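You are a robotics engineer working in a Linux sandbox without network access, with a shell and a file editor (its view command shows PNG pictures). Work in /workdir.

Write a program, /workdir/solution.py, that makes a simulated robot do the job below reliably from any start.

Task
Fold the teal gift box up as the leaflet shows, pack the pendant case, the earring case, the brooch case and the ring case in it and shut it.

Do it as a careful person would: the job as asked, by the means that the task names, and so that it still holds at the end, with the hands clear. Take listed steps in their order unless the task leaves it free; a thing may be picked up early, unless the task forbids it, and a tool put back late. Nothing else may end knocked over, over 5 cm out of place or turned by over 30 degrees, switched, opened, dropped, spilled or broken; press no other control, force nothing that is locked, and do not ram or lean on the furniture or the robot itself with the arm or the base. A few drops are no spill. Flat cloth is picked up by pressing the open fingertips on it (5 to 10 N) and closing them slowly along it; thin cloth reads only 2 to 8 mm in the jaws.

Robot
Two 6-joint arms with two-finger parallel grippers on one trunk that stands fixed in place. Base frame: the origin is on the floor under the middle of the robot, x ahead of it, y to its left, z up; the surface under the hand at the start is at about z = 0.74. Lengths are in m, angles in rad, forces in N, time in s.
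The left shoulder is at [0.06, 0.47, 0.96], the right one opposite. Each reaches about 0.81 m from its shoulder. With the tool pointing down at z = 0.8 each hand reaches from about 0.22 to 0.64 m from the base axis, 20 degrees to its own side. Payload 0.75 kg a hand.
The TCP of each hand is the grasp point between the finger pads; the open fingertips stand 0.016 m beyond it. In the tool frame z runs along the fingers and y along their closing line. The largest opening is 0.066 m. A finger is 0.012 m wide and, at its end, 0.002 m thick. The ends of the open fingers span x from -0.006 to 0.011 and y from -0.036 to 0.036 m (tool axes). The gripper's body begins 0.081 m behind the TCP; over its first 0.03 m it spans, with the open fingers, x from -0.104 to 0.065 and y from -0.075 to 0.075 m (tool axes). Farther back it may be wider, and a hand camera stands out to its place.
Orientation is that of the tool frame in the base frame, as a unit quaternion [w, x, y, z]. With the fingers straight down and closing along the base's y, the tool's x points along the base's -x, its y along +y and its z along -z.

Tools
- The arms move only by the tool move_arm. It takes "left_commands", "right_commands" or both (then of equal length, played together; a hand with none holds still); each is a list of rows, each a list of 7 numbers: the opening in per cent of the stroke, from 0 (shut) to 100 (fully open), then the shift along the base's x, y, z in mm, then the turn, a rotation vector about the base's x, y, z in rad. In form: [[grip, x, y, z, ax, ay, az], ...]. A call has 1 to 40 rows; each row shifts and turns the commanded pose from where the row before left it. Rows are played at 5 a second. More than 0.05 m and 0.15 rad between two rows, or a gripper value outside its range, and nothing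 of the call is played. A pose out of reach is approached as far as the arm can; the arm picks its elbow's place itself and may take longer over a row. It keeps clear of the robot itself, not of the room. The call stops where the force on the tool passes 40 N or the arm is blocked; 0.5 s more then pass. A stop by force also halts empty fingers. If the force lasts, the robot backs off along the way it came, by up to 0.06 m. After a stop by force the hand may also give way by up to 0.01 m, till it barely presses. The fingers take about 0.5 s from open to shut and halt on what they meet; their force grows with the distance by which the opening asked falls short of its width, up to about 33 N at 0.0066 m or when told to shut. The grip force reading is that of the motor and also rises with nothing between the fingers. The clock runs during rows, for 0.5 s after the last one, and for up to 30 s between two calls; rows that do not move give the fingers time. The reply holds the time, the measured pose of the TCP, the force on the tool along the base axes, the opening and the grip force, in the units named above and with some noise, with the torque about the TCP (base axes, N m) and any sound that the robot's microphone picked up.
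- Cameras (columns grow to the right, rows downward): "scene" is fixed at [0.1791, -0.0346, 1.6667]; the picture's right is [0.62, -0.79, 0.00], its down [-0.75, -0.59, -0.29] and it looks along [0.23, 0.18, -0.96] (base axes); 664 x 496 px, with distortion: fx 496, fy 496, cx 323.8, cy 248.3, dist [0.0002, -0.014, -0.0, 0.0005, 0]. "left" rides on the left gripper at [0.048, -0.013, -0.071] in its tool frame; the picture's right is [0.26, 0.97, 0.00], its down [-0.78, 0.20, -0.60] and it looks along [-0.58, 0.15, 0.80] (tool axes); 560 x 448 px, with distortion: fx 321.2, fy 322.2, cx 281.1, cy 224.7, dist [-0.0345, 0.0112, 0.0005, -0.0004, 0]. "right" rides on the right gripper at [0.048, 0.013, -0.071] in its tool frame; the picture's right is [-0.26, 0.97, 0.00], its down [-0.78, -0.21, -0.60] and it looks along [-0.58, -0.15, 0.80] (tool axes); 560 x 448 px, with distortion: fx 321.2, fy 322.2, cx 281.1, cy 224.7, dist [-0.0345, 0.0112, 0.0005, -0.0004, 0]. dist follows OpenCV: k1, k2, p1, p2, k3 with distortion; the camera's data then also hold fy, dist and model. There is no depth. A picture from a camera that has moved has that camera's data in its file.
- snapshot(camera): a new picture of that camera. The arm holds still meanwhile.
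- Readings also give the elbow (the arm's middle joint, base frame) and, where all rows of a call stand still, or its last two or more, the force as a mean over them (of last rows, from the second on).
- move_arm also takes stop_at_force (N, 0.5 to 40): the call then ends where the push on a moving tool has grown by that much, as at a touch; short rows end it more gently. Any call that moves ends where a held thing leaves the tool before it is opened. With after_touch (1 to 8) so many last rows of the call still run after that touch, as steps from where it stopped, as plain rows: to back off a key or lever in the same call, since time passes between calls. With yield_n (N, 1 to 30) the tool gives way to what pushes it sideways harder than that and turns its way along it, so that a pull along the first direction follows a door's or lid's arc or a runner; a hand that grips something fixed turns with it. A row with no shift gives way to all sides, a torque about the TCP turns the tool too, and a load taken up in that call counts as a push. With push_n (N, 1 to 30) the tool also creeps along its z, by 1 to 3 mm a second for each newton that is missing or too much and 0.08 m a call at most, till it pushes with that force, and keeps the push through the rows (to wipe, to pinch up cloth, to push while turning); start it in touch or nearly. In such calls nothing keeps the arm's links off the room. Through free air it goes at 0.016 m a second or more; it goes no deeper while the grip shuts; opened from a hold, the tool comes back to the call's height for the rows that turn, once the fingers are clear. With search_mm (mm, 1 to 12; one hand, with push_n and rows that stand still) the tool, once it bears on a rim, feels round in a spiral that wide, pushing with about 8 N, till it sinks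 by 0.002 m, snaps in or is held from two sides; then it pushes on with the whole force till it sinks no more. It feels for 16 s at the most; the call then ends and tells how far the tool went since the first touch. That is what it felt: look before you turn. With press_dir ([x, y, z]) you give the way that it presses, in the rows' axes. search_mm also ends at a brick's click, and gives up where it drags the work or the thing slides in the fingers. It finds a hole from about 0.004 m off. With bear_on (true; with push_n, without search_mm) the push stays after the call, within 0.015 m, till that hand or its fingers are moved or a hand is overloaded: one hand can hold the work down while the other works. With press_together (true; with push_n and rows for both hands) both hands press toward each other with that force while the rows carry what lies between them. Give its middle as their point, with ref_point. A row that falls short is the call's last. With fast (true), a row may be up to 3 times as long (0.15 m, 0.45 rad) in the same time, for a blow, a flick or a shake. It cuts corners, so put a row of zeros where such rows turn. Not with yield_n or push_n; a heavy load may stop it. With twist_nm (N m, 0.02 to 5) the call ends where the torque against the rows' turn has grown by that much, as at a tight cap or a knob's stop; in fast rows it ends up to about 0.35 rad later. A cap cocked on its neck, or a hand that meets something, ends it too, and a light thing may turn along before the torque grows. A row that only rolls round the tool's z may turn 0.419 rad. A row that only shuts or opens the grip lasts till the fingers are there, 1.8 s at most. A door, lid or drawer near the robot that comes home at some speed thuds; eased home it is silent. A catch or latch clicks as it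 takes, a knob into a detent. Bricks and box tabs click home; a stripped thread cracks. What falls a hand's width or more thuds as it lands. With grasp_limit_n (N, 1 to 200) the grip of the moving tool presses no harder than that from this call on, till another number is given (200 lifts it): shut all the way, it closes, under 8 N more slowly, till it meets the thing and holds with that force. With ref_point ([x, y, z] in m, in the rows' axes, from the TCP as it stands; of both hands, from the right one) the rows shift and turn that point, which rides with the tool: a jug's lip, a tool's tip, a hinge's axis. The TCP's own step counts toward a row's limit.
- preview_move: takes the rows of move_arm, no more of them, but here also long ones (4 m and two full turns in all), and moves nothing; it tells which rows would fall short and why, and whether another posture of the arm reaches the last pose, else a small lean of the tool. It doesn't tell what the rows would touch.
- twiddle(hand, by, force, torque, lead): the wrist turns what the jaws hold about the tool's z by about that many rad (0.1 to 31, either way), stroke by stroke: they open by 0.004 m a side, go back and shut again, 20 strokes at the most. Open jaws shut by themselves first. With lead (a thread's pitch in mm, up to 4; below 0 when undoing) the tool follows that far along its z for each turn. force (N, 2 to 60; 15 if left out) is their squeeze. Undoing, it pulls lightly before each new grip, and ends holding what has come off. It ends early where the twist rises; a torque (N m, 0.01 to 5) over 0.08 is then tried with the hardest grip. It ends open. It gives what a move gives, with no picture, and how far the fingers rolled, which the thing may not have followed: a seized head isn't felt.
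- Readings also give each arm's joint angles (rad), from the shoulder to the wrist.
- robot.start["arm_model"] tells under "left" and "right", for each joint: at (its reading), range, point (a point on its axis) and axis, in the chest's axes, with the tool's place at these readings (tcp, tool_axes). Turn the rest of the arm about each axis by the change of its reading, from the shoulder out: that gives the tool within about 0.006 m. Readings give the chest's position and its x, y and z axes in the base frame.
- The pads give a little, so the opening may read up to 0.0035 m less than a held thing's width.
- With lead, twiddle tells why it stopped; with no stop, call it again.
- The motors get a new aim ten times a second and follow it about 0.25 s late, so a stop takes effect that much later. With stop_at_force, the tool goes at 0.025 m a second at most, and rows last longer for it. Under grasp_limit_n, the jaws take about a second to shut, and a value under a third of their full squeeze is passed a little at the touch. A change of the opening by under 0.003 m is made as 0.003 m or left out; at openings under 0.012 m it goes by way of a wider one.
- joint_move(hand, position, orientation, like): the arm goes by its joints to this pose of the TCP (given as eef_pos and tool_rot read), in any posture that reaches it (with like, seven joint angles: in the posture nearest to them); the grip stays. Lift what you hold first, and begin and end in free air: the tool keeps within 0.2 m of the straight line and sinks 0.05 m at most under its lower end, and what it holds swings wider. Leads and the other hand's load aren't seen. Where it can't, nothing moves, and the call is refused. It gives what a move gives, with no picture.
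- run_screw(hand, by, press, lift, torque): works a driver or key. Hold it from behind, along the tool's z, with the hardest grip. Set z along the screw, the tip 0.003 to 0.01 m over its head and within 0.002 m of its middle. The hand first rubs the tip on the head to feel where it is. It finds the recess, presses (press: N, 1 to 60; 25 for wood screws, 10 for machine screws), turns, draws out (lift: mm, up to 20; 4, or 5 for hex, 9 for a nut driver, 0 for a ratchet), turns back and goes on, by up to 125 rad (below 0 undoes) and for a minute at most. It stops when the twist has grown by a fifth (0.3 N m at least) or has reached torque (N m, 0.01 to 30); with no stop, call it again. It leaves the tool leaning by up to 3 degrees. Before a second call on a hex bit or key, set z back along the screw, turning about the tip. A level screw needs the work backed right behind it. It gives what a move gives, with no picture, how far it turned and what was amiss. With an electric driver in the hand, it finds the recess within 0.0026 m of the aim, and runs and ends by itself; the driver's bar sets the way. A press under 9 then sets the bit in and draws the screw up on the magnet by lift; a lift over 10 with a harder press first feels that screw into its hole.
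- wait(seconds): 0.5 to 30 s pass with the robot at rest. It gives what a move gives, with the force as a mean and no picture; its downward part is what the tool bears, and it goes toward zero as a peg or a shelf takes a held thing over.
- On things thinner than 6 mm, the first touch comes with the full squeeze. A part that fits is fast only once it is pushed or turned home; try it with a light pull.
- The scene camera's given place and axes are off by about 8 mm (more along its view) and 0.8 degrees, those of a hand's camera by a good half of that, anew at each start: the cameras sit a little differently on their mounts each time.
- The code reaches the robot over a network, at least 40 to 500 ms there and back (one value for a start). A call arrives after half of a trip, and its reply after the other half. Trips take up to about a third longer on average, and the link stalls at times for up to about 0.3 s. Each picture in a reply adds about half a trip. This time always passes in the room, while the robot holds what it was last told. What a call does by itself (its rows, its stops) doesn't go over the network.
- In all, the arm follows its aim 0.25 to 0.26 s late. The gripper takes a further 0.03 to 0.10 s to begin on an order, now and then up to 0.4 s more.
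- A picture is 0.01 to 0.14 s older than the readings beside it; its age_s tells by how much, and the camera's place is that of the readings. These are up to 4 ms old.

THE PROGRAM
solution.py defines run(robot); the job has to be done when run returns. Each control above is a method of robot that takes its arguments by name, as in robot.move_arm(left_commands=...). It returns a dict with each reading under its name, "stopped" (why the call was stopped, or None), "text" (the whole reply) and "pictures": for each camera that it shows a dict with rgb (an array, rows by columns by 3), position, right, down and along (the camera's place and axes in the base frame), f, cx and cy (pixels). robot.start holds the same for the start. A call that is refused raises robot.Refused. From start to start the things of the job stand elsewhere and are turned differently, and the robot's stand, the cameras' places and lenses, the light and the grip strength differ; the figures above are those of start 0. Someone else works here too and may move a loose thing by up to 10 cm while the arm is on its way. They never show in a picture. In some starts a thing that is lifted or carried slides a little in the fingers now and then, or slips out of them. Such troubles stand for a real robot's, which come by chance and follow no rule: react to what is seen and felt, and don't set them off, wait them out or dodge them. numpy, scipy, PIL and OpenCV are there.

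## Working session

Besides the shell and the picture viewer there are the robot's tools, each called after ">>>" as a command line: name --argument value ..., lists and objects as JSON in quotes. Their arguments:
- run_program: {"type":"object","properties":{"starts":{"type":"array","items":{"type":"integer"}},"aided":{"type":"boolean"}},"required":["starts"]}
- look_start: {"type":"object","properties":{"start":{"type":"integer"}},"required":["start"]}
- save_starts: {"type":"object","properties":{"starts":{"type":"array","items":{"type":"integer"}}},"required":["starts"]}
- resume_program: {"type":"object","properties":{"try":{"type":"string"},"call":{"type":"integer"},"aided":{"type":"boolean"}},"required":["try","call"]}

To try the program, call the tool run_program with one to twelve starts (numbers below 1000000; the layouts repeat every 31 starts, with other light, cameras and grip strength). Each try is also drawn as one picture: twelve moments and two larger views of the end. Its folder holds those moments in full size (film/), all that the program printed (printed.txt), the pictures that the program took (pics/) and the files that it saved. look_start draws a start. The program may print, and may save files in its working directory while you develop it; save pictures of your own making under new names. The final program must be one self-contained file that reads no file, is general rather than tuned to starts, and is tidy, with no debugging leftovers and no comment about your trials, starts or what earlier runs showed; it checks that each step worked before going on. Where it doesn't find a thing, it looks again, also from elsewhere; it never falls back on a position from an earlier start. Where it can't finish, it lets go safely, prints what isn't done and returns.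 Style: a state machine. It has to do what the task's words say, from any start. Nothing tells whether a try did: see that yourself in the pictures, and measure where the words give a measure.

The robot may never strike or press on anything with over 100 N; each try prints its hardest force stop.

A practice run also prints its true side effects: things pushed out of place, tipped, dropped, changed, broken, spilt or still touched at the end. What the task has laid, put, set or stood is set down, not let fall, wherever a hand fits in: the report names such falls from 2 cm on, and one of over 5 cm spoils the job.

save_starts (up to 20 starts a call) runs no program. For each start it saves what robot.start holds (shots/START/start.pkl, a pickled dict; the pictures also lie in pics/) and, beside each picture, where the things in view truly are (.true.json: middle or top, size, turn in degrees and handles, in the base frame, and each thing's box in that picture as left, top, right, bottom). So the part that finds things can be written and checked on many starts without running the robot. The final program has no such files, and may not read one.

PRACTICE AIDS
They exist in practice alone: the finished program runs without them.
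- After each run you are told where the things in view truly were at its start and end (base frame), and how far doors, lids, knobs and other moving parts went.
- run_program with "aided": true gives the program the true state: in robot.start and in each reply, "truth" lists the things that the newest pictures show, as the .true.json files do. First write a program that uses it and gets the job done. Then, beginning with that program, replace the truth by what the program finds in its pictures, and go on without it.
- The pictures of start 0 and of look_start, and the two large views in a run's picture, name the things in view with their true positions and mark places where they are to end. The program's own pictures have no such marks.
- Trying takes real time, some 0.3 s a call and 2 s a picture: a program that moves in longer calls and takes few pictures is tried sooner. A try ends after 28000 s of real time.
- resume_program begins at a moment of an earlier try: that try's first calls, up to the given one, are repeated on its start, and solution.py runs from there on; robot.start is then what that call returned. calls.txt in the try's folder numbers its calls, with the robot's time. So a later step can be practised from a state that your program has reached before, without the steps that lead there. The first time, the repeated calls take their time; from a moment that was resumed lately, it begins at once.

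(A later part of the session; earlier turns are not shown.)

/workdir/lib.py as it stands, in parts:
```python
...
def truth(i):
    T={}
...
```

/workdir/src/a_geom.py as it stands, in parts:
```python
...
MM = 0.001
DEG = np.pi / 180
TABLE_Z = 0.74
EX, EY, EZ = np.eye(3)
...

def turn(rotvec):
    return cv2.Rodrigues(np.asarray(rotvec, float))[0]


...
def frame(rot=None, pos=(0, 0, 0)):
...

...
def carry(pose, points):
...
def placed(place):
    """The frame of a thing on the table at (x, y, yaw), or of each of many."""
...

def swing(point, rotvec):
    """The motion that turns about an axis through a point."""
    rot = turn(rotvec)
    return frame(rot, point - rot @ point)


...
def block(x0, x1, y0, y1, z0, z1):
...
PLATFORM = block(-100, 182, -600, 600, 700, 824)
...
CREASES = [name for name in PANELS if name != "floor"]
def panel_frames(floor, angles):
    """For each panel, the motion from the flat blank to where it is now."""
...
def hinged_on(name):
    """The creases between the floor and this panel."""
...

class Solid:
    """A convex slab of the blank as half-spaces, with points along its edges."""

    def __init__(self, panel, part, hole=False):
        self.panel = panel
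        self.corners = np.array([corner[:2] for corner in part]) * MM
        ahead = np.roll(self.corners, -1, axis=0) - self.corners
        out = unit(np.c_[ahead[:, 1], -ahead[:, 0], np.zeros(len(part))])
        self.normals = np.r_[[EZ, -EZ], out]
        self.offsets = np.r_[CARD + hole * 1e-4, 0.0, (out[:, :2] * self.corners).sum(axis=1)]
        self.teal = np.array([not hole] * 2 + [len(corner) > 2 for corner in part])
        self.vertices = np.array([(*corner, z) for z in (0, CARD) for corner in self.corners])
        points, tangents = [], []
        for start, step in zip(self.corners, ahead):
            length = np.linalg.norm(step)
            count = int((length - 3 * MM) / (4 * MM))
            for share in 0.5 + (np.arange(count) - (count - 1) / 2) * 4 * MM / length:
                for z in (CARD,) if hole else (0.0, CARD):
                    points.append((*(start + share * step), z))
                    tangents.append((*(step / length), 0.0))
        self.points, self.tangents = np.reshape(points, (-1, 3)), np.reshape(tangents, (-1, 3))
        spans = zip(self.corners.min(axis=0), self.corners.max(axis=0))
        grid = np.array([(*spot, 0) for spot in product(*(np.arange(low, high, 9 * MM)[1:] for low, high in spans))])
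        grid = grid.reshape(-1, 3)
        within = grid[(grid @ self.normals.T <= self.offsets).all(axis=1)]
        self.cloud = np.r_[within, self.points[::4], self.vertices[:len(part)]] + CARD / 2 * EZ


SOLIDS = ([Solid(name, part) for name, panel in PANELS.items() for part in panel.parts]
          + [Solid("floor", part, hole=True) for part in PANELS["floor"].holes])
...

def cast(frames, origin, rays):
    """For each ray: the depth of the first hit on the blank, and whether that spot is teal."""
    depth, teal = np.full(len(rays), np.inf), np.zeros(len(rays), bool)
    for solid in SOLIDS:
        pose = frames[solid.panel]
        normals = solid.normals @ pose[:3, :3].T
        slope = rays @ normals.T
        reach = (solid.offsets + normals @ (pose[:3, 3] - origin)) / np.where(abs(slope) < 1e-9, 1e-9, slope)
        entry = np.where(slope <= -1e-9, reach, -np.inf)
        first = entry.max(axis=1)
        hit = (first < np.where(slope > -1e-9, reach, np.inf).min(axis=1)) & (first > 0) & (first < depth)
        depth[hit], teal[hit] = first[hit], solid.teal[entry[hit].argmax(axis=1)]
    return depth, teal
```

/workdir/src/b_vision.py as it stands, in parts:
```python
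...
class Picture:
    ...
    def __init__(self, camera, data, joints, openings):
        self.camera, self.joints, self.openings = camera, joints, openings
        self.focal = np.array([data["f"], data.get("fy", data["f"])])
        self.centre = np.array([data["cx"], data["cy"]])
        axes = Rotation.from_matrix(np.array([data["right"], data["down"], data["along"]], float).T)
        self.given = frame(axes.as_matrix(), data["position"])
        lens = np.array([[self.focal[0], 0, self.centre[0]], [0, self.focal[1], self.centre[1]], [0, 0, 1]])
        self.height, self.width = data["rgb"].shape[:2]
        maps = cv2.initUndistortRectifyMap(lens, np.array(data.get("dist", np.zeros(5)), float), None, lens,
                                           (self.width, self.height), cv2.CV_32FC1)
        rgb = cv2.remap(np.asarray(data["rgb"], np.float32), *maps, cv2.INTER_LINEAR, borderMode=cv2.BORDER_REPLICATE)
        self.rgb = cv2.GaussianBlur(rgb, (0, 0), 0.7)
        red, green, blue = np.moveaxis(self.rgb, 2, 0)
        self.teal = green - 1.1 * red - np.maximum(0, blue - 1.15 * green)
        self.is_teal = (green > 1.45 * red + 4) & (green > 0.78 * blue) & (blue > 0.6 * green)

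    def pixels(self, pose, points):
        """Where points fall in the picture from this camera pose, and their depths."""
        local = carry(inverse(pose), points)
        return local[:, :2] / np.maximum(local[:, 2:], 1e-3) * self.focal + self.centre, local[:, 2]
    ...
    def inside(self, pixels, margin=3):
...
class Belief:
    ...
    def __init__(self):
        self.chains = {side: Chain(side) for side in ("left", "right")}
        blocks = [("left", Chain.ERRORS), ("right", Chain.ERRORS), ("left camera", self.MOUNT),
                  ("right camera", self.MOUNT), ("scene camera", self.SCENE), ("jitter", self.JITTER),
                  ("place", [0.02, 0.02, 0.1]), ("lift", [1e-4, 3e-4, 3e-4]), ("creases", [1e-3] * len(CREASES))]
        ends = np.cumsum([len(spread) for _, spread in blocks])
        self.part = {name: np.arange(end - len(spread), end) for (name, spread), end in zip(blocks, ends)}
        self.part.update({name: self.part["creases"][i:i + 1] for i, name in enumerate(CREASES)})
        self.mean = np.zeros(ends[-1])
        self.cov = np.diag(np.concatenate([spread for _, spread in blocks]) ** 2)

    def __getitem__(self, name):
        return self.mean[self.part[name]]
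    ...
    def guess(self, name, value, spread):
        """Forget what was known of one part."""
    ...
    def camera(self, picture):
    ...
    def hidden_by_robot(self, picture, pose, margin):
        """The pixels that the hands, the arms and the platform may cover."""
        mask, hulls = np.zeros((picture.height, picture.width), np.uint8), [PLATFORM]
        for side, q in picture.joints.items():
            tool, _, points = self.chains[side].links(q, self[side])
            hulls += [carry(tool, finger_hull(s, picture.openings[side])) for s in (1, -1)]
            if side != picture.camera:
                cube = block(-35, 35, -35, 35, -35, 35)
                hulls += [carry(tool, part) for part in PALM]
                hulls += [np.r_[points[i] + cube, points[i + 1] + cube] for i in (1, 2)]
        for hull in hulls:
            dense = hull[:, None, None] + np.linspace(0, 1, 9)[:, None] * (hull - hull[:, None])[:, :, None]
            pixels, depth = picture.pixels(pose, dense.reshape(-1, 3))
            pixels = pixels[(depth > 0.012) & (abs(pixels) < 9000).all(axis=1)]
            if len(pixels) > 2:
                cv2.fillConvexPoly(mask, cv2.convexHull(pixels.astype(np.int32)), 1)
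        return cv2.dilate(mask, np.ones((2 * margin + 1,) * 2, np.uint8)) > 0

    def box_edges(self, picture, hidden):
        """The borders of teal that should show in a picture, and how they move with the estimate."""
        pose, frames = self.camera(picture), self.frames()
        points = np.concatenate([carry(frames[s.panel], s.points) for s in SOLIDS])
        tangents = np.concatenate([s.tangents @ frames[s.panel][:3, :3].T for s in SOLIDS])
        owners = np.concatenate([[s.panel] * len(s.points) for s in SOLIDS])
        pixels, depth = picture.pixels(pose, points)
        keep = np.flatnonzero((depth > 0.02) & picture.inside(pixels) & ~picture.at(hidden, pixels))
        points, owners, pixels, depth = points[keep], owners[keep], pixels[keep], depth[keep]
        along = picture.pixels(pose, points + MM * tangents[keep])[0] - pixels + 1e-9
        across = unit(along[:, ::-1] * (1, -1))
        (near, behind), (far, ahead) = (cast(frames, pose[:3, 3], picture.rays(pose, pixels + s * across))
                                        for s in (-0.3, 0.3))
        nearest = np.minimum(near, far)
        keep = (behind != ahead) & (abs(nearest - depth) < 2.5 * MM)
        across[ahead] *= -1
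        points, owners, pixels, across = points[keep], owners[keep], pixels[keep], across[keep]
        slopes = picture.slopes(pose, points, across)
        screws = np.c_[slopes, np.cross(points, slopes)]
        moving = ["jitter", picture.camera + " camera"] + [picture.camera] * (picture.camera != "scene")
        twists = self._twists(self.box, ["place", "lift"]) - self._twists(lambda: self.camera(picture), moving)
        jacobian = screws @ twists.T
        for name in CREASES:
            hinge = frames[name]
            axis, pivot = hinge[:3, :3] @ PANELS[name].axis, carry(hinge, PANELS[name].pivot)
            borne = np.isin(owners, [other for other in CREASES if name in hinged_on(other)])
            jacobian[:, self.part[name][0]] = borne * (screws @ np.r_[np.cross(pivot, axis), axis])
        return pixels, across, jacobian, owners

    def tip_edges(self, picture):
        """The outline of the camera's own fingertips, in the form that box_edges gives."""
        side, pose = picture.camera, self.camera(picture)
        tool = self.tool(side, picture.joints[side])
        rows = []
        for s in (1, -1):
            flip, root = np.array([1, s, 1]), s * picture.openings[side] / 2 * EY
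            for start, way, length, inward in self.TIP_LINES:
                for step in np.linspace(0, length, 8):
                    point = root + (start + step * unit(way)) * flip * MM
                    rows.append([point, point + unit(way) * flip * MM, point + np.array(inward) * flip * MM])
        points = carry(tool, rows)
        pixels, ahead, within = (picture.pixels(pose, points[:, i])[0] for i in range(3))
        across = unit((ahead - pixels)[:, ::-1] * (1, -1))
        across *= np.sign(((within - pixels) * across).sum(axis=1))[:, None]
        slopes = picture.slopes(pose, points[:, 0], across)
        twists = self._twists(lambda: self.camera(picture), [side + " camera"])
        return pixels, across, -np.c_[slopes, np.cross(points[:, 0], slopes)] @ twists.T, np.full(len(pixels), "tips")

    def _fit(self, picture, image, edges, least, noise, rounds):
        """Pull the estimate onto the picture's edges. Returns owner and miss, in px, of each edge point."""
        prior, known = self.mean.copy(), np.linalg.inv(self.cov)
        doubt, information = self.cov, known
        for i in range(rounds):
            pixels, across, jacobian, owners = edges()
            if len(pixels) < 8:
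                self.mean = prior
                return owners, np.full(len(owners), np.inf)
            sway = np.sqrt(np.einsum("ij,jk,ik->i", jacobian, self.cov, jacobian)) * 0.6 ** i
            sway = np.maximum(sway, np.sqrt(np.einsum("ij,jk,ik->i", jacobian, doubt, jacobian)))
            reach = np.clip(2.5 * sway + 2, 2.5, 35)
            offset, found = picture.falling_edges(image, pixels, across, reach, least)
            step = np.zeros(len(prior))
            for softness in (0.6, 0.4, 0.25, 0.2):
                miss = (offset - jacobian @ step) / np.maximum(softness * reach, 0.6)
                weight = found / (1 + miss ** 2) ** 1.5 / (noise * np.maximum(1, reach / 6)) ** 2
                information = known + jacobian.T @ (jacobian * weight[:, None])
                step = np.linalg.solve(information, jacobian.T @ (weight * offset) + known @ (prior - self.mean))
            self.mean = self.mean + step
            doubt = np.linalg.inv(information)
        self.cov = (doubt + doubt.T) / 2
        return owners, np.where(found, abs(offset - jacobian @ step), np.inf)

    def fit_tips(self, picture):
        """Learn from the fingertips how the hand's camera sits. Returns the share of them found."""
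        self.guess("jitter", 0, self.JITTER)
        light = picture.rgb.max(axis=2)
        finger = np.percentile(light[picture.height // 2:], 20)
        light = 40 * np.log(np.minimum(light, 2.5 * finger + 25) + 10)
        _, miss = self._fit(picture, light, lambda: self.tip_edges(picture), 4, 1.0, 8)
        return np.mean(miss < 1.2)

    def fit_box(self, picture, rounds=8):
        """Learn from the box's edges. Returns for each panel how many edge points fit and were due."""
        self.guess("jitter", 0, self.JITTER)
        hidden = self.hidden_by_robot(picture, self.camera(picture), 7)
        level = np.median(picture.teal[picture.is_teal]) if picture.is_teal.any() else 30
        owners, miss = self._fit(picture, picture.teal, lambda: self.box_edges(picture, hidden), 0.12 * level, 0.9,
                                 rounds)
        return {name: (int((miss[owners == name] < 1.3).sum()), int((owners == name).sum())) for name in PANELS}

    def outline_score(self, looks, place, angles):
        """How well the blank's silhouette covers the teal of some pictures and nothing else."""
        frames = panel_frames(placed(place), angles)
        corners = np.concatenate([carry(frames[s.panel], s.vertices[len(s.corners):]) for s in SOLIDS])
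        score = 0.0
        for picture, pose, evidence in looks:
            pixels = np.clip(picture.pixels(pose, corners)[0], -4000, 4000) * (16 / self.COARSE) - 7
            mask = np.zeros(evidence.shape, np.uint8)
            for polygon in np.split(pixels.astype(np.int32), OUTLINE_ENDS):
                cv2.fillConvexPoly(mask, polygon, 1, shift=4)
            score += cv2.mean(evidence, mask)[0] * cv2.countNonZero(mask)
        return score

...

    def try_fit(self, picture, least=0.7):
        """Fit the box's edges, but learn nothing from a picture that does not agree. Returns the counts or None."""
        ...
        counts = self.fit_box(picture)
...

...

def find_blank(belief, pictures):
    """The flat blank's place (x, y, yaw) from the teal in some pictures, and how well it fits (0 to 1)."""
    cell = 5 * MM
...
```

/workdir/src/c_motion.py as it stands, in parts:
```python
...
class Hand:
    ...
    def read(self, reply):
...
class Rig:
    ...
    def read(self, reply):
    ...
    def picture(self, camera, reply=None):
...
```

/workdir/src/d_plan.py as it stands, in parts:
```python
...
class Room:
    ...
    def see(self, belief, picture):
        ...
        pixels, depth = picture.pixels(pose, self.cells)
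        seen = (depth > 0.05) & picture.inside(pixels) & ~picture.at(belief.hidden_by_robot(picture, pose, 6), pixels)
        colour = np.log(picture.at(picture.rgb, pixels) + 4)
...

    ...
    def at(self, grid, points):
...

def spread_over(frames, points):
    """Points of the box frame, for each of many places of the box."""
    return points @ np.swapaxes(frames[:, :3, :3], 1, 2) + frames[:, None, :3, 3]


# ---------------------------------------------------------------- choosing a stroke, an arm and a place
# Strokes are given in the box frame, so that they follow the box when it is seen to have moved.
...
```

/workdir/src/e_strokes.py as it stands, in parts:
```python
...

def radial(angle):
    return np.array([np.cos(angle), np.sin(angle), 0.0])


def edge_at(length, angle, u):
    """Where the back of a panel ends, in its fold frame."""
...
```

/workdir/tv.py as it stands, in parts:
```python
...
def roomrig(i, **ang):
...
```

```bash
cd /workdir; cp -r src src_old2; python3 - <<'E'
import re
p='src/a_geom.py'; s=open(p).read()
s=s.replace('''def cast(frames, origin, rays):
    """For each ray: the depth of the first hit on the blank, and whether that spot is teal."""
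    depth, teal = np.full(len(rays), np.inf), np.zeros(len(rays), bool)
    for solid in SOLIDS:''','''def cast(frames, origin, rays, solids=SOLIDS):
    """For each ray: the depth of the first hit on the blank, and whether that spot is teal."""
    depth, teal = np.full(len(rays), np.inf), np.zeros(len(rays), bool)
    for solid in solids:''')
s=s.replace('''class Solid:
''','''def borne_by(creases):
    """The panels that move with any of these creases."""
    return [name for name in CREASES if set(creases) & set(hinged_on(name))]


class Solid:
''')
s+='''

# ---------------------------------------------------------------- the cases
# A case's frame: origin under its middle, x along its length.

CASES = {"pendant case": np.array([27, 20]) * MM, "earring case": np.array([23, 18]) * MM,
         "brooch case": np.array([25, 18]) * MM, "ring case": np.array([18, 18]) * MM}       # half sizes
CASE_FOOT, CASE_TOP = 3.5 * MM, 20.5 * MM  # over the table, on the tray as on the floor of the box
INSIDE = np.array([73, 48]) * MM           # half the space that the shut lid's wings and flap leave free


def case_corners(name, place, margin=0.0):
    x, y = (CASES[name] + margin) / MM
    return carry(placed(place), block(-x, x, -y, y, CASE_FOOT / MM, CASE_TOP / MM))
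'''
s=s.replace('''    """Points of the box frame, for each of many places of the box."""''','')
s=s.replace('''def swing(point, rotvec):''','''def place_of(pose):
    return np.array([*pose[:2, 3], np.arctan2(pose[1, 0], pose[0, 0])])


def spread_over(frames, points):
    """Points of one frame, for each of many places of that frame."""
    return points @ np.swapaxes(frames[:, :3, :3], 1, 2) + frames[:, None, :3, 3]


def swing(point, rotvec):''')
open(p,'w').write(s)

p='src/d_plan.py'; s=open(p).read()
s=s.replace('''def spread_over(frames, points):
    """Points of the box frame, for each of many places of the box."""
    return points @ np.swapaxes(frames[:, :3, :3], 1, 2) + frames[:, None, :3, 3]


''','')
open(p,'w').write(s)

p='src/b_vision.py'; s=open(p).read()
s=s.replace('hidden_by_robot','hidden')
s=s.replace('''        self.is_teal = (green > 1.45 * red + 4) & (green > 0.78 * blue) & (blue > 0.6 * green)
''','''        self.is_teal = (green > 1.45 * red + 4) & (green > 0.78 * blue) & (blue > 0.6 * green)
        share = self.teal / (green + 8)
        self.level, usual = np.median(np.c_[self.teal[self.is_teal], share[self.is_teal]].tolist() or [(30, 0.6)], axis=0)
        self.evidence = np.where(self.is_teal, np.clip(4 * share / usual - 2.4, -1, 1), -1)
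''')
s=s.replace('''        self.cov = np.diag(np.concatenate([spread for _, spread in blocks]) ** 2)
''','''        self.cov = np.diag(np.concatenate([spread for _, spread in blocks]) ** 2)
        self.packed = {}                       # the frames of the cases in the box, in the box frame
''')
s=s.replace('''        """The pixels that the hands, the arms and the platform may cover."""
        mask, hulls = np.zeros((picture.height, picture.width), np.uint8), [PLATFORM]
''','''        """The pixels that the hands, the arms, the platform and the packed cases may cover."""
        mask, hulls = np.zeros((picture.height, picture.width), np.uint8), [PLATFORM]
        hulls += [case_corners(name, place_of(self.box() @ at)) for name, at in self.packed.items() if cases]
''').replace('def hidden(self, picture, pose, margin):','def hidden(self, picture, pose, margin, cases=True):')
s=s.replace('''    def box_edges(self, picture, hidden):''','''    def box_edges(self, picture, hidden, without=()):''')
s=s.replace('''        keep = np.flatnonzero((depth > 0.02) & picture.inside(pixels) & ~picture.at(hidden, pixels))
''','''        keep = np.flatnonzero((depth > 0.02) & picture.inside(pixels) & ~picture.at(hidden, pixels)
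                              & ~np.isin(owners, without))
''')
s=s.replace('''            borne = np.isin(owners, [other for other in CREASES if name in hinged_on(other)])
''','''            borne = np.isin(owners, borne_by([name]))
''')
s=s.replace('''        return pixels, across, jacobian, owners
''','''        return pixels, across, jacobian
''').replace('''@ twists.T, np.full(len(pixels), "tips")''','@ twists.T')
s=s.replace('''Returns owner and miss, in px, of each edge point."""''','''Returns the miss of each edge point, in pixels."""''')
s=s.replace('pixels, across, jacobian, owners = edges()','pixels, across, jacobian = edges()').replace('return owners, np.full(len(owners), np.inf)','return np.full(len(pixels), np.inf)').replace('return owners, np.where(found','return np.where(found').replace('_, miss = self._fit(picture, light','miss = self._fit(picture, light')
a=s.index('    def fit_box('); b=s.index('    def outline_score')
s=s[:a]+'''    def fit_box(self, picture, without=()):
        """Learn from the box's edges, those of some panels left out; a picture that disagrees teaches nothing."""
        before = self.mean.copy(), self.cov.copy()
        self.guess("jitter", 0, self.JITTER)
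        hidden = self.hidden(picture, self.camera(picture), 7)
        miss = self._fit(picture, picture.teal, lambda: self.box_edges(picture, hidden, without), 0.12 * picture.level,
                         0.9, 8)
        pose, frames = self.camera(picture), self.frames()
        pixels = np.argwhere(~hidden[::8, ::8])[:, ::-1] * 8.0
        depth, teal = cast(frames, pose[:3, 3], picture.rays(pose, pixels))
        teal &= depth < cast(frames, pose[:3, 3], picture.rays(pose, pixels), [s for s in SOLIDS if s.panel in without])[0]
        self.quality = (miss < 1.3).sum(), len(miss), picture.at(picture.is_teal, pixels[teal]).sum() / max(teal.sum(), 1)
        if self.quality[0] >= max(20, 0.6 * len(miss)) and self.quality[2] > 0.85:
            return True
        self.mean, self.cov = before
        return False

    def scan(self, picture, creases):
        """The angles of some creases that best explain a picture, each with its lead in pixels over any far from it."""
        pose, box, angles = self.camera(picture), self.box(), self.angles()
        moving = [s for s in SOLIDS if s.panel in borne_by(creases)]
        fine, coarse = np.arange(0, 136, 3) * DEG, np.arange(0, 91, 18) * DEG
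        grid = list(product(*[coarse] * len(creases)))

        def frames(state):
            return panel_frames(box, {**angles, **dict(zip(creases, state))})

        swept = [carry(frames(state)[s.panel], s.vertices) for state in grid + [fine[-1:]] for s in moving]
        pixels = np.clip(picture.pixels(pose, np.concatenate(swept))[0], -4000, 4000)
        region = cv2.fillConvexPoly(np.zeros(picture.teal.shape, np.uint8), cv2.convexHull(pixels.astype(np.int32)), 1)
        pixels = np.argwhere((cv2.dilate(region, np.ones((9, 9), np.uint8)) > 0) & ~self.hidden(picture, pose, 7))[:, ::-1]
        stride = max(1.0, len(pixels) / 8000)
        pixels = pixels[np.random.default_rng(0).permutation(len(pixels))[:8000]]
        rays, evidence = picture.rays(pose, pixels), stride * picture.at(picture.evidence, pixels)
        behind, teal_behind = cast(self.frames(), pose[:3, 3], rays, [s for s in SOLIDS if s not in moving])

        def score(state):
            depth, teal = cast(frames(state), pose[:3, 3], rays, moving)
            return evidence @ np.where(depth < behind, teal, teal_behind)

        state, leads = list(max([[angles[name] for name in creases]] + grid, key=score)), {}
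        for i in list(range(len(creases))) * min(len(creases), 2):
            scores = np.array([score(state[:i] + [angle] + state[i + 1:]) for angle in fine])
            state[i] = fine[scores.argmax()]
            leads[creases[i]] = scores.max() - scores[abs(fine - state[i]) > 13 * DEG].max()
        return {name: (angle, leads[name]) for name, angle in zip(creases, state)}

'''+s[b:]
a=s.index('    def try_fit('); b=s.index('\ndef find_blank')
s=s[:a].rstrip()+'\n\n'+s[b:]
s+='''

def case_colour(picture, name):
    """Where a picture has a case's colour, and a measure in which the case stands out from all around by one or more."""
    red, green, blue = np.moveaxis(np.log(picture.rgb + 4), 2, 0)
    light, warm, cool = green - np.percentile(green, 70), red - green, blue - green
    grey = (abs(warm) < 0.3) & (abs(cool + 0.08) < 0.25)
    return {"pendant case": (grey & (light < -0.45), -green / 0.6),
            "earring case": ((warm > 0.17) & (warm < 0.6) & (cool > -0.05), (warm + cool) / 0.4),
            "brooch case": (grey & (light > -0.2), np.minimum(red, blue) / 0.2),
            "ring case": ((warm > 0.6) & (cool > -0.4), warm / 0.7)}[name]


def find_case(belief, picture, name, near, reach):
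    """The place (x, y, yaw) of a case within reach of a point, and how well its outline shows there (0 to 1)."""
    pose, half = belief.camera(picture), CASES[name]
    hidden = belief.hidden(picture, pose, 4, cases=False)
    coloured, measure = case_colour(picture, name)
    coloured &= ~hidden
    normals = np.repeat([EX, -EX, EY, -EY], 6, axis=0)
    outline = (normals + np.tile(np.linspace(-0.8, 0.8, 6), 4)[:, None] * np.cross(EZ, normals)) * (*half, 0)

    def pixels(points):
        spots, depth = picture.pixels(pose, points.reshape(-1, 3))
        return spots.reshape(*points.shape[:-1], 2), (picture.inside(spots) & (depth > 0.03)).reshape(points.shape[:-1])

    def scores(places, band):
        frames = placed(places)
        inner, outer = (spread_over(frames, outline + s * band * normals + CASE_TOP * EZ) for s in (-1, 1))
        facing = ((outer - inner) * (pose[:3, 3] - outer)).sum(axis=2) > 0
        outer[facing, 2] -= CASE_TOP - CASE_FOOT
        (inner, shown), (outer, _) = pixels(inner), pixels(outer)
        contrast = np.clip(picture.at(measure, inner) - picture.at(measure, outer), -0.3, 1)
        clear = shown & picture.at(coloured, inner) & ~picture.at(hidden, outer) & ~(
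            picture.at(coloured, outer) & (contrast < 0.3))
        return (contrast * clear).mean(axis=1)

    steps = np.arange(-reach, reach, 3 * MM)
    spots = np.array(list(product(steps + near[0], steps + near[1], [TABLE_Z + CASE_TOP])))
    ring, shown = pixels(spots[:, None] + np.array([radial(angle) for angle in np.arange(8) * np.pi / 4]) * 13 * MM)
    spots = spots[(shown & picture.at(coloured, ring)).sum(axis=1) >= 5]
    if not len(spots):
        return None, 0.0
    trials = [np.c_[spots[:, :2], np.full(len(spots), yaw)] for yaw in np.arange(0, 180, 12) * DEG]
    score, place = max((values.max(), tuple(places[values.argmax()]))
                       for places in trials for values in [scores(places, 3.5 * MM)])
    places = place + np.array(list(product(range(-4, 5), repeat=3))) * (MM, MM, 2.5 * DEG)
    values = scores(places, 1.5 * MM) + scores(places, 3 * MM)
    return np.average(places, axis=0, weights=np.exp(20 * (values - values.max()))), score
'''
open(p,'w').write(s)
p='src/e_strokes.py'; s=open(p).read()
s=s.replace('''def radial(angle):
    return np.array([np.cos(angle), np.sin(angle), 0.0])


''','')
open(p,'w').write(s)
p='src/a_geom.py'; s=open(p).read()
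s=s.replace('''def turn(rotvec):''','''def radial(angle):
    return np.array([np.cos(angle), np.sin(angle), 0.0])


def turn(rotvec):''')
open(p,'w').write(s)
E
sed -i 's/hidden_by_robot/hidden/' src/*.py dev.py; sed -i 's/try_fit/fit_box/' tv.py
cat > t17.py <<'E'
exec(open('tv.py').read())
import lib
for i in range(31):
    rig=roomrig(i); T=lib.truth(i); B=rig.belief; o=[]; t=time.time()
    for cam in ('scene','right'):
        p=rig.picture(cam,rig.robot.start); o.append('|')
        for k in CASES:
            pl,sc=find_case(B,p,k,(0.42,-0.05),0.35)
            if k in T and pl is not None:
                v=T[k]; per=90 if k[0]=='r' else 180
                o.append('%.2f %3.0f,%3.0f %3.0f;'%(sc,*((pl[:2]-v['centre'][:2])*1000),(pl[2]/DEG-v['yaw']+per/2)%per-per/2))
            else: o.append('%.2f ----------- ;'%sc)
    print('%2d'%i,' '.join(o),'%.1f'%(time.time()-t))
E
python3 t17.py
```

```text
 0 | 0.35   2,  4 -90; 0.00 ----------- ; 1.00  10, -5   0; 0.54   9, -4  -0; | 1.00  -3,-12  -1; 1.00  -4,-14  -1; 1.00  -2,-15  -1; 0.00 ----------- ; 0.9
 1 | 1.00   1, -9   1; 0.97   2, -8   1; 1.00   1, -8   1; 1.00   1, -8   2; | 1.00  -5,-33  -3; 0.99  -3,-37  -2; 1.00  -1,-31  -3; 0.54  -4,-38  -2; 1.0
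 2 | 1.00   5,-11  -2; 0.99   3,-11  -2; 1.00   6,-13  -1; 0.99   2,-13  -2; | 1.00  13,-15   1; 0.97  16,-17   1; 1.00  14,-15   2; 1.00  16,-15   1; 1.7
 3 | 0.98  13,  0   0; 0.95  14,  1   0; 1.00  15,  2  -1; 0.99  13,  1  -0; | 1.00   5,-19  -5; 0.95   7,-12  -5; 1.00  -0,-18  -5; 1.00   0,-10  -5; 1.0
 4 | 0.99  -6,-12  -1; 0.85  -6,-13   1; 0.82 306,235  45; 0.00 ----------- ; | 0.33   6,-15   9; 0.88   1,-17  -2; 1.00   1,-16  -1; 1.00   1,-16  -0; 1.1
 5 | 1.00   6,  6   1; 0.94   7,  8   1; 1.00   5,  8   0; 0.98   5,  7   3; | 0.93 -12,  4  -2; 0.98 -12,  1  -3; 1.00  -8,  5  -3; 0.64 -10,  1  -0; 1.1
 6 | 1.00  -2,-12   0; 0.99  -2,-11   0; 1.00  -1,-10  -1; 1.00  -3,-12   1; | 0.89  -2, 17  -1; 1.00  -0, 15  -1; 0.76 415, 94  42; 1.00   1, 16  -1; 1.2
 7 | 1.00   5, -4   1; 0.97   6, -4   0; 1.00   6, -3   1; 1.00   4, -3   1; | 1.00  -5,-13   2; 0.41  -5,-16   2; 0.83  -2,-15   2; 0.00 ----------- ; 1.4
 8 | 0.98   3, -8   1; 0.92   3, -9  -0; 1.00   3, -8   1; 0.98   3,-10  -0; | 1.00   6, -2   4; 0.99   1, -1   4; 1.00   6, -6   4; 1.00   1, -5   3; 1.1
 9 | 1.00   2, -4  -2; 0.99   1, -4  -1; 1.00   2, -5  -1; 0.62  -0, -6  -1; | 0.00 ----------- ; 0.74   2,-10   1; 1.00  -2,-13   1; 1.00  -2,-10   0; 1.0
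10 | 1.00  -9,  1   0; 0.96  -8,  2  -1; 1.00  -9,  3   0; 1.00 -10,  2   0; | 0.95   9,-18  -2; 0.95  11,-21  -3; 1.00  10,-19  -1; 1.00  10,-21  -1; 1.1
11 | 1.00  -8,  7   0; 0.96  -9,  6  -0; 1.00  -7,  8   0; 0.97  -8,  6  -1; | 1.00 -10,-10  -4; 0.98  -8, -6  -4; 1.00 -13,-11  -3; 1.00 -12, -6  -4; 0.9
12 | 1.00   3, -0   0; 1.00   3,  0  -0; 1.00   4,  1   1; 1.00   3, -1   0; | 1.00  -5,  3   2; 1.00  -2,  0   2; 1.00  -4,  5   2; 1.00  -1,  3   2; 1.5
13 | 1.00  -5, -1   0; 1.00  -4, -1   1; 1.00  -4, -0   0; 1.00  -5, -2  -1; | 0.86  -5,  9  -1; 1.00  -7,  9  -1; 1.00  -6,  7  -1; 1.00 -10,  9  -1; 1.9
14 | 0.99  -0,  1  -1; 0.98   0, -0  -0; 1.00   2,  2  -1; 0.98   0, -0   0; | 1.00  16,-14  -1; 0.99  17,-15  -1; 0.79  17,-16   1; 0.62  14,-18  -1; 1.1
15 | 1.00  -3,  5   0; 0.85  -2,  9  -2; 1.00  -1,  7   1; 0.96  -3,  4  -1; | 0.51  -1, 10  -4; 1.00  -2, 10  -1; 1.00  -2, 10  -3; 1.00  -3, 10  -0; 1.0
16 | 1.00   4,  4   0; 0.99   4,  5   0; 1.00   4,  5   0; 1.00   4,  3  -1; | 0.00 ----------- ; 0.00 ----------- ; 1.00 -21, 26  -2; 1.00 -22, 20  -0; 1.0
17 | 0.09   8,-18 -45; 0.80 -17, -6   4; 0.81 291,-20 -62; 0.00 ----------- ; | 1.00   4, -8   3; 0.99   4, -4   3; 1.00   1, -9   2; 0.96  -2, -7   2; 0.7
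18 | 1.00  13, 17   0; 0.97  13, 17   0; 1.00  15, 18   2; 1.00  13, 16   0; | 0.83   6, -7  -3; 1.00   7, -7  -1; 1.00   6, -7  -1; 1.00   6, -6  -1; 1.0
19 | 1.00  -5,-11  -0; 0.98  -5,-10  -1; 1.00  -5,-10  -0; 1.00  -7,-11  -0; | 1.00  14,  7  -0; 0.18  23, 12  -2; 1.00  14,  6  -0; 1.00  12,  7  -1; 0.9
20 | 0.99  -4,-13   1; 0.96  -5,-13   2; 1.00  -5,-14  -1; 1.00  -5,-14   1; | 0.95  -8,  4   4; 1.00 -14,  4   5; 0.74 399,113  41; 0.00 ----------- ; 0.9
21 | 1.00  -4, -4   0; 0.97  -4, -4   1; 1.00  -2, -3   1; 1.00  -4, -4   0; | 0.29  11, -9   3; 0.00 ----------- ; 1.00   2, -3  -1; 0.96   1, -2   1; 1.6
22 | 0.74 -19,  0   0; 0.98 -18,  1   0; 1.00 -18,  2   0; 0.98 -19,  1  -1; | 1.00 -10, 12   1; 0.99  -8, 11   1; 1.00  -9, 13   0; 1.00 -10, 13   1; 1.1
23 | 1.00  -1,-10  -0; 1.00  -1,-10   0; 1.00   0,-11   0; 1.00  -1,-12  -0; | 1.00  -2,-17   2; 1.00   2,-18   1; 1.00  -1,-17   2; 1.00   2,-17   2; 1.0
24 | 1.00 -10, 14   1; 0.98  -9, 15  -0; 1.00  -9, 15   1; 1.00 -10, 15   0; | 0.24 139,-22   7; 0.19  14,-21 -14; 1.00 -10,-18   4; 1.00  -5,-15   4; 1.1
25 | 1.00  -9, -6  -0; 0.48  -5,-10  29; 1.00  -9, -5  -1; 1.00  -9, -5  -1; | 0.60   4,  9   3; 0.99   4, 10  -0; 1.00   6,  9  -1; 1.00   3,  9  -1; 1.3
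26 | 0.99   2, -9  -0; 0.97   2, -8   0; 1.00   4, -8   0; 1.00   2,-10  -1; | 0.25 -10,-18  32; 0.95   1,-10  -1; 0.75 218,-21 -87; 1.00   2,-12   0; 0.9
27 | 1.00  -5,  0  -1; 0.92  -6, -1  -0; 1.00  -5,  1   1; 0.95  -6, -1  -1; | 1.00  10, -7  -4; 1.00  12, -2  -4; 1.00   5, -5  -4; 1.00   7,  1  -4; 1.0
28 | 0.91   6,  2   0; 0.97   5,  1   0; 1.00   6, -1   2; 0.91   5,  1  -1; | 0.95  35,-15   4; 0.92  27,-12   2; 1.00  30,-18   3; 1.00  22,-15   2; 1.7
29 | 1.00  -3, 20   0; 0.87  -3, 22   1; 1.00  -2, 24  -3; 0.95  -2, 21  -1; | 1.00   5, 10  -1; 0.97   4, 10  -1; 1.00   7,  9  -1; 1.00   5, 10  -1; 1.1
30 | 1.00   2,  2  -0; 0.90   2,  2   1; 1.00   3,  5  -0; 0.99   2,  0  -2; | 1.00  10, -3  -2; 1.00   9, -6  -2; 1.00  13, -6  -2; 1.00  10, -7  -2; 1.1
```

```bash
cd /workdir; grep -hE "lift1\(|sweep\(|fold_ear\(|for c, " e[3-9].py e1[89].py e2*.py | cut -c1-240 | sort -u; cut -c1-150 runs/031_start14/log.txt | tail -24 | grep -v look
```

```text
        fold_ear(rig, c, spots_at((0, -40, 40), (0, 40 * y, 85 * y)))
        lift_sweep(rig, c, [np.array([s * x, y, 3]) * MM for x in (55, 30, 10) for y in (0, -40, 40)])
        sweep(rig, c, 167 * DEG)
        sweep(rig, c, [np.array([s * x, y, 3]) * MM for x in (50, 30, 10) for y in (0, -40, 40)])
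    for c, s in (('left side', 1), ('right side', -1)):
    for c, sg, F in (('left side', 1, 12), ('right side', -1, 14)):
    lift1(rig, 'flap', us=(0, -15, 15)); sync(rig)
    lift1(rig, 'left side'); lift1(rig, 'right side'); checkpoint(rig, 'lifted')
    sweep(rig, ('flap',), spots_at((0, -30, 30), (120, 140)), end=105 * DEG, us=(0, -15, 15), N=12); checkpoint(rig, 'flap')
def lift_sweep(rig, c, spots, end=172 * DEG, us=(0, -30, 30)):
191 down r tip [   0.6 -142.6    9.6] miss [0.6 0.6 0.1] F [-0.4  2.5  2.8] w 29.7 g 0.1 | box 445 108 741 y-57 t0 Ls 79 Rs 77 LF 82 RF 80 LB 81 RB 81
192 to 32 r tip [  -1.3 -110.4   55.1] miss [-1.3 -1.5 -1.2] F [-2.5 -2.6 -5.4] w 30.8 g 0.9 | box 446 108 741 y-57 t0 Ls 79 Rs 77 LF 82 RF 80 LB 81 R
193 to 63 r tip [  0.5 -79.4  80.8] miss [ 0.5 -3.1  0.2] F [ 4.  -8.4  1.2] w 30.5 g 0.6 | box 446 108 741 y-57 t0 Ls 79 Rs 77 LF 82 RF 80 LB 81 RB 8
194 to 95 r tip [  0.8 -37.8  82. ] miss [ 0.8 -2.2  0.2] F [  5.4 -10.7   2.4] w 30.5 g 0.4 | box 446 108 741 y-57 t0 Ls 78 Rs 75 LF 93 RF 94 LB 81 R
195 back r tip [   2.1 -109.3   53.9] miss [ 2.1 -0.4 -2.4] F [-4.8  7.  -3. ] w 30.2 g 0.1 | box 446 108 741 y-57 t0 Ls 78 Rs 75 LF 82 RF 80 LB 81 RB
== checkpoint raised call 198
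plan 0.6s ('right', [0.0, 0.436, 0.0, -1.0], array([ 3.4, 60.1, 16.5]), 3, array([401.3,  59. , -26.9]))
212 to [90, 16, 5] r tip [  0.7 -79.6  65.2] miss [ 0.7 -1.6  0.3] F [-0.8 -8.9  1.4] w 46.2 g 0.0 | box 401 64 741 y-27 t0 Ls 78? Rs 74 LF 90 RF 91 f
213 to [90, 58, 11] r tip [  0.6 -55.8  49. ] miss [0.6 0.7 2.6] F [-1.1 -6.2  6.9] w 46.8 g 2.3 | box 401 64 741 y-27 t0 Ls 78? Rs 76 LF 110 RF 108 f
214 to [90, 90, 15] r tip [  0.7 -51.5  36.5] miss [ 0.7  2.3 10.4] F [ -1.4 -10.9  18.8] w 45.6 g 0.0 | box 402 64 741 y-27 t0 Ls 78? Rs 79 LF 110 RF
217 to [90, 90, 37] r tip [  0.7 -48.6  37.8] miss [ 0.7  4.2 16.5] F [ -1.6 -19.1  22.9] w 35.3 g 6.6 | box 402 64 741 y-27 t0 Ls 78? Rs 80 LF 109 RF
218 to [90, 90, 58] r tip [  0.9 -50.4  37.1] miss [ 0.9  5.8 20.3] F [ -0.7 -16.3  22.1] w 31.4 g 20.6 | box 402 64 741 y-27 t0 Ls 78? Rs 81 LF 104 R
219 to [90, 90, 79] r tip [  0.7 -62.4  11.5] miss [ 0.7 -1.7 -3. ] F [ 0.4 -0.8  5.4] w 15.7 g 1.9 | box 402 65 741 y-27 t0 Ls 87 Rs 87 LF 90 RF 90 f
220 to [90, 90, 90] r tip [  0.7 -63.   10.8] miss [ 0.7  0.2 -3.4] F [-0.1 -2.4  3.6] w 10.4 g 3.7 | box 402 64 741 y-27 t0 Ls 87 Rs 87 LF 90 RF 90 f
221 pinch r tip [  0.7 -63.4  10.6] miss [ 0.7 -0.2 -3.6] F [ 0.1 -3.4  4.3] w 8.1 g 33.1 | box 402 64 741 y-27 t0 Ls 87 Rs 87 LF 90 RF 90 fr 91 top 5
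224 open r tip [  0.6 -63.5  10.6] miss [ 0.6 -0.3 -3.6] F [-1.2  0.1  1.1] w 30.2 g 1.0 | box 402 64 741 y-27 t0 Ls 87 Rs 87 LF 89 RF 89 fr 89 top 49
== checkpoint rolled call 227
```

```bash
cd /workdir; for r in 031 033 034; do echo $r; grep -E " to \[|pinch|open|^plan" runs/${r}_start14/log.txt | sed 's/| box [0-9 ]*y[-0-9]* t/| t/; s/Ls [0-9?]* Rs [0-9?]* //' | cut -c1-170; done; grep -h "ROLL\|'inner'" e[5-9].py | cut -c1-220; grep -h "up r\|up l\|shut" runs/030_start14/log.txt | cut -c1-220
```

```text
031
plan 0.7s ('right', [0.0, 0.559, 0.0, 1.0], array([-3.9, 42.3, 18.4]), 3, array([445.3, 108.3, -57.2]))
plan 0.6s ('right', [0.0, 0.436, 0.0, -1.0], array([ 3.4, 60.1, 16.5]), 3, array([401.3,  59. , -26.9]))
212 to [90, 16, 5] r tip [  0.7 -79.6  65.2] miss [ 0.7 -1.6  0.3] F [-0.8 -8.9  1.4] w 46.2 g 0.0 | t0 LF 90 RF 91 fr 89 top 17 in 4
213 to [90, 58, 11] r tip [  0.6 -55.8  49. ] miss [0.6 0.7 2.6] F [-1.1 -6.2  6.9] w 46.8 g 2.3 | t0 LF 110 RF 108 fr 94 top 48 in 13
214 to [90, 90, 15] r tip [  0.7 -51.5  36.5] miss [ 0.7  2.3 10.4] F [ -1.4 -10.9  18.8] w 45.6 g 0.0 | t0 LF 110 RF 111 fr 94 top 42 in 45
217 to [90, 90, 37] r tip [  0.7 -48.6  37.8] miss [ 0.7  4.2 16.5] F [ -1.6 -19.1  22.9] w 35.3 g 6.6 | t0 LF 109 RF 109 fr 93 top 39 in 56
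218 to [90, 90, 58] r tip [  0.9 -50.4  37.1] miss [ 0.9  5.8 20.3] F [ -0.7 -16.3  22.1] w 31.4 g 20.6 | t0 LF 104 RF 104 fr 92 top 22 in 83
219 to [90, 90, 79] r tip [  0.7 -62.4  11.5] miss [ 0.7 -1.7 -3. ] F [ 0.4 -0.8  5.4] w 15.7 g 1.9 | t0 LF 90 RF 90 fr 90 top 52 in 121
220 to [90, 90, 90] r tip [  0.7 -63.   10.8] miss [ 0.7  0.2 -3.4] F [-0.1 -2.4  3.6] w 10.4 g 3.7 | t0 LF 90 RF 90 fr 91 top 55 in 122
221 pinch r tip [  0.7 -63.4  10.6] miss [ 0.7 -0.2 -3.6] F [ 0.1 -3.4  4.3] w 8.1 g 33.1 | t0 LF 90 RF 90 fr 91 top 58 in 122
224 open r tip [  0.6 -63.5  10.6] miss [ 0.6 -0.3 -3.6] F [-1.2  0.1  1.1] w 30.2 g 1.0 | t0 LF 89 RF 89 fr 89 top 49 in 112
033
plan 0.6s ('right', [0.0, 0.436, 0.0, -1.0], array([ 3.4, 60.1, 16.5]), 3, array([401.3,  59. , -26.9]))
212 to [90, 16, 5] r tip [  0.1 -75.2  57.3] miss [ 0.1 -1.6 -0.3] F [-1. -9.  2.] w 26.0 g 0.2 | t0 LF 92 RF 93 fr 90 top 15 in 2
213 to [90, 48, 8] r tip [  0.2 -61.2  50.9] miss [0.2 0.7 0.4] F [-0.9 -7.6  9.2] w 26.6 g 1.4 | t0 LF 119 RF 109 fr 95 top 36 in 10
214 to [90, 69, 10] r tip [  0.3 -57.1  44.4] miss [0.3 0.5 1.6] F [-1.  -5.8 15.9] w 26.9 g 2.2 | t0 LF 115 RF 116 fr 95 top 55 in 11
215 to [90, 90, 12] r tip [  0.1 -56.3  43.4] miss [0.1 0.3 8.9] F [-1.  -9.1 24.3] w 26.9 g 2.5 | t0 LF 117 RF 118 fr 95 top 57 in 12
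216 to [90, 90, 34] r tip [  0.4 -55.5  44.1] miss [ 0.4  0.6 15.4] F [ -3.1 -24.7  27.8] w 25.2 g 0.0 | t0 LF 118 RF 120 fr 95 top 59 in 13
217 to [90, 90, 57] r tip [  0.5 -54.1  45.4] miss [ 0.5  3.4 22.8] F [ -1.4 -21.6  28.3] w 21.0 g 0.1 | t0 LF 119 RF 121 fr 95 top 61 in 13
218 to [90, 90, 79] r tip [  0.4 -51.3  46.7] miss [ 0.4  9.5 29.2] F [ -1.8 -13.1  25.5] w 14.6 g 0.1 | t0 LF 120 RF 121 fr 95 top 64 in 12
219 to [90, 90, 90] r tip [  0.4 -49.9  46.1] miss [ 0.4 13.3 30.5] F [-1.  -6.5 23.5] w 10.1 g 2.9 | t0 LF 121 RF 121 fr 93 top 70 in 11
220 pinch r tip [  0.4 -51.5  41.6] miss [ 0.4 11.7 26. ] F [-0.8 -6.  21.4] w 0.0 g 24.7 | t0 LF 116 RF 117 fr 84 top 94 in 7
223 open r tip [  0.5 -49.7  43.2] miss [ 0.5 13.5 27.6] F [-0.1  0.5 16.8] w 29.4 g 0.1 | t0 LF 88 RF 88 fr 68 top 100 in 7
034
plan 0.3s ('right', [0.0, 0.436, 0.0, 1.0], array([28.4, 60.1, 16.5]), 0, [])
233 to [90, 58, 6] r tip [  0.3 -57.9  47.5] miss [ 0.3 -2.3 -2.9] F [-1.6 -8.5  2.5] w 39.8 g 0.0 | t0 LF 82? RF 108 fr 92 top 62 in 4
234 to [90, 71, 8] r tip [  0.2 -54.9  40.3] miss [ 0.2 -3.  -1.3] F [ -1.6 -15.1  11.4] w 39.2 g 0.0 | t0 LF 82? RF 110 fr 92 top 60 in 22
235 to [90, 81, 10] r tip [  0.2 -52.   36.4] miss [ 0.2 -1.   1.1] F [ -0.5 -13.7  11.9] w 39.8 g 0.1 | t0 LF 82? RF 110 fr 92 top 61 in 30
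236 to [90, 90, 12] r tip [  0.3 -50.6  35.5] miss [0.3 0.6 6.5] F [-0.2 -9.9 19. ] w 40.3 g 1.1 | t0 LF 82? RF 110 fr 92 top 62 in 30
237 to [90, 90, 34] r tip [  0.4 -51.6  33.1] miss [ 0.4  0.8 10.5] F [ -2.3 -17.4  19.3] w 36.1 g 11.5 | t0 LF 82? RF 108 fr 92 top 53 in 51
240 to [90, 90, 57] r tip [  1.4 -59.2  12.3] miss [-0.1  0.2  0.2] F [0.6 4.7 0.9] w 25.5 g 1.3 | t0 LF 82? RF 89 fr 88 top 96 in 57
241 to [90, 90, 79] r tip [  1.6 -60.6  13. ] miss [ 1.6  0.  -1.9] F [-1.  -8.6  7.5] w 19.9 g 32.2 | t0 LF 82? RF 89 fr 88 top 96 in 62
242 to [90, 90, 90] r tip [  1.5 -61.1  13.5] miss [ 1.5  2.1 -1.2] F [-0.9 -5.3  6.2] w 19.9 g 32.6 | t0 LF 82? RF 89 fr 88 top 95 in 63
243 pinch r tip [  1.5 -61.2  13.5] miss [ 1.6  2.  -1.2] F [-0.  -6.2  5.7] w 19.9 g 31.9 | t0 LF 82? RF 89 fr 88 top 94 in 64
246 open r tip [  1.4 -62.1  12.9] miss [ 1.5  1.1 -1.7] F [0.6 4.9 2.8] w 30.5 g 0.6 | t0 LF 82? RF 89 fr 88 top 92 in 62
172 shut l tip [  -0.3 -122.9    0.9] miss [-0.3  0.3 -0.9] F [-5.9 -3.8 21.2] w 58.5 g 9.6 | box 396 96 742 y-77 t0 Ls 79 Rs 77 LF 82 RF 80 LB 81 RB 81 top 1
173 up l tip [  -0.5 -120.3   16.4] miss [-0.5 -3.8 -0.6] F [-5.7 -5.  17.8] w 48.7 g 7.6 | box 396 96 742 y-77 t0 Ls 79 Rs 77 LF 82 RF 80 LB 81 RB 81 top 30 in 14
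```

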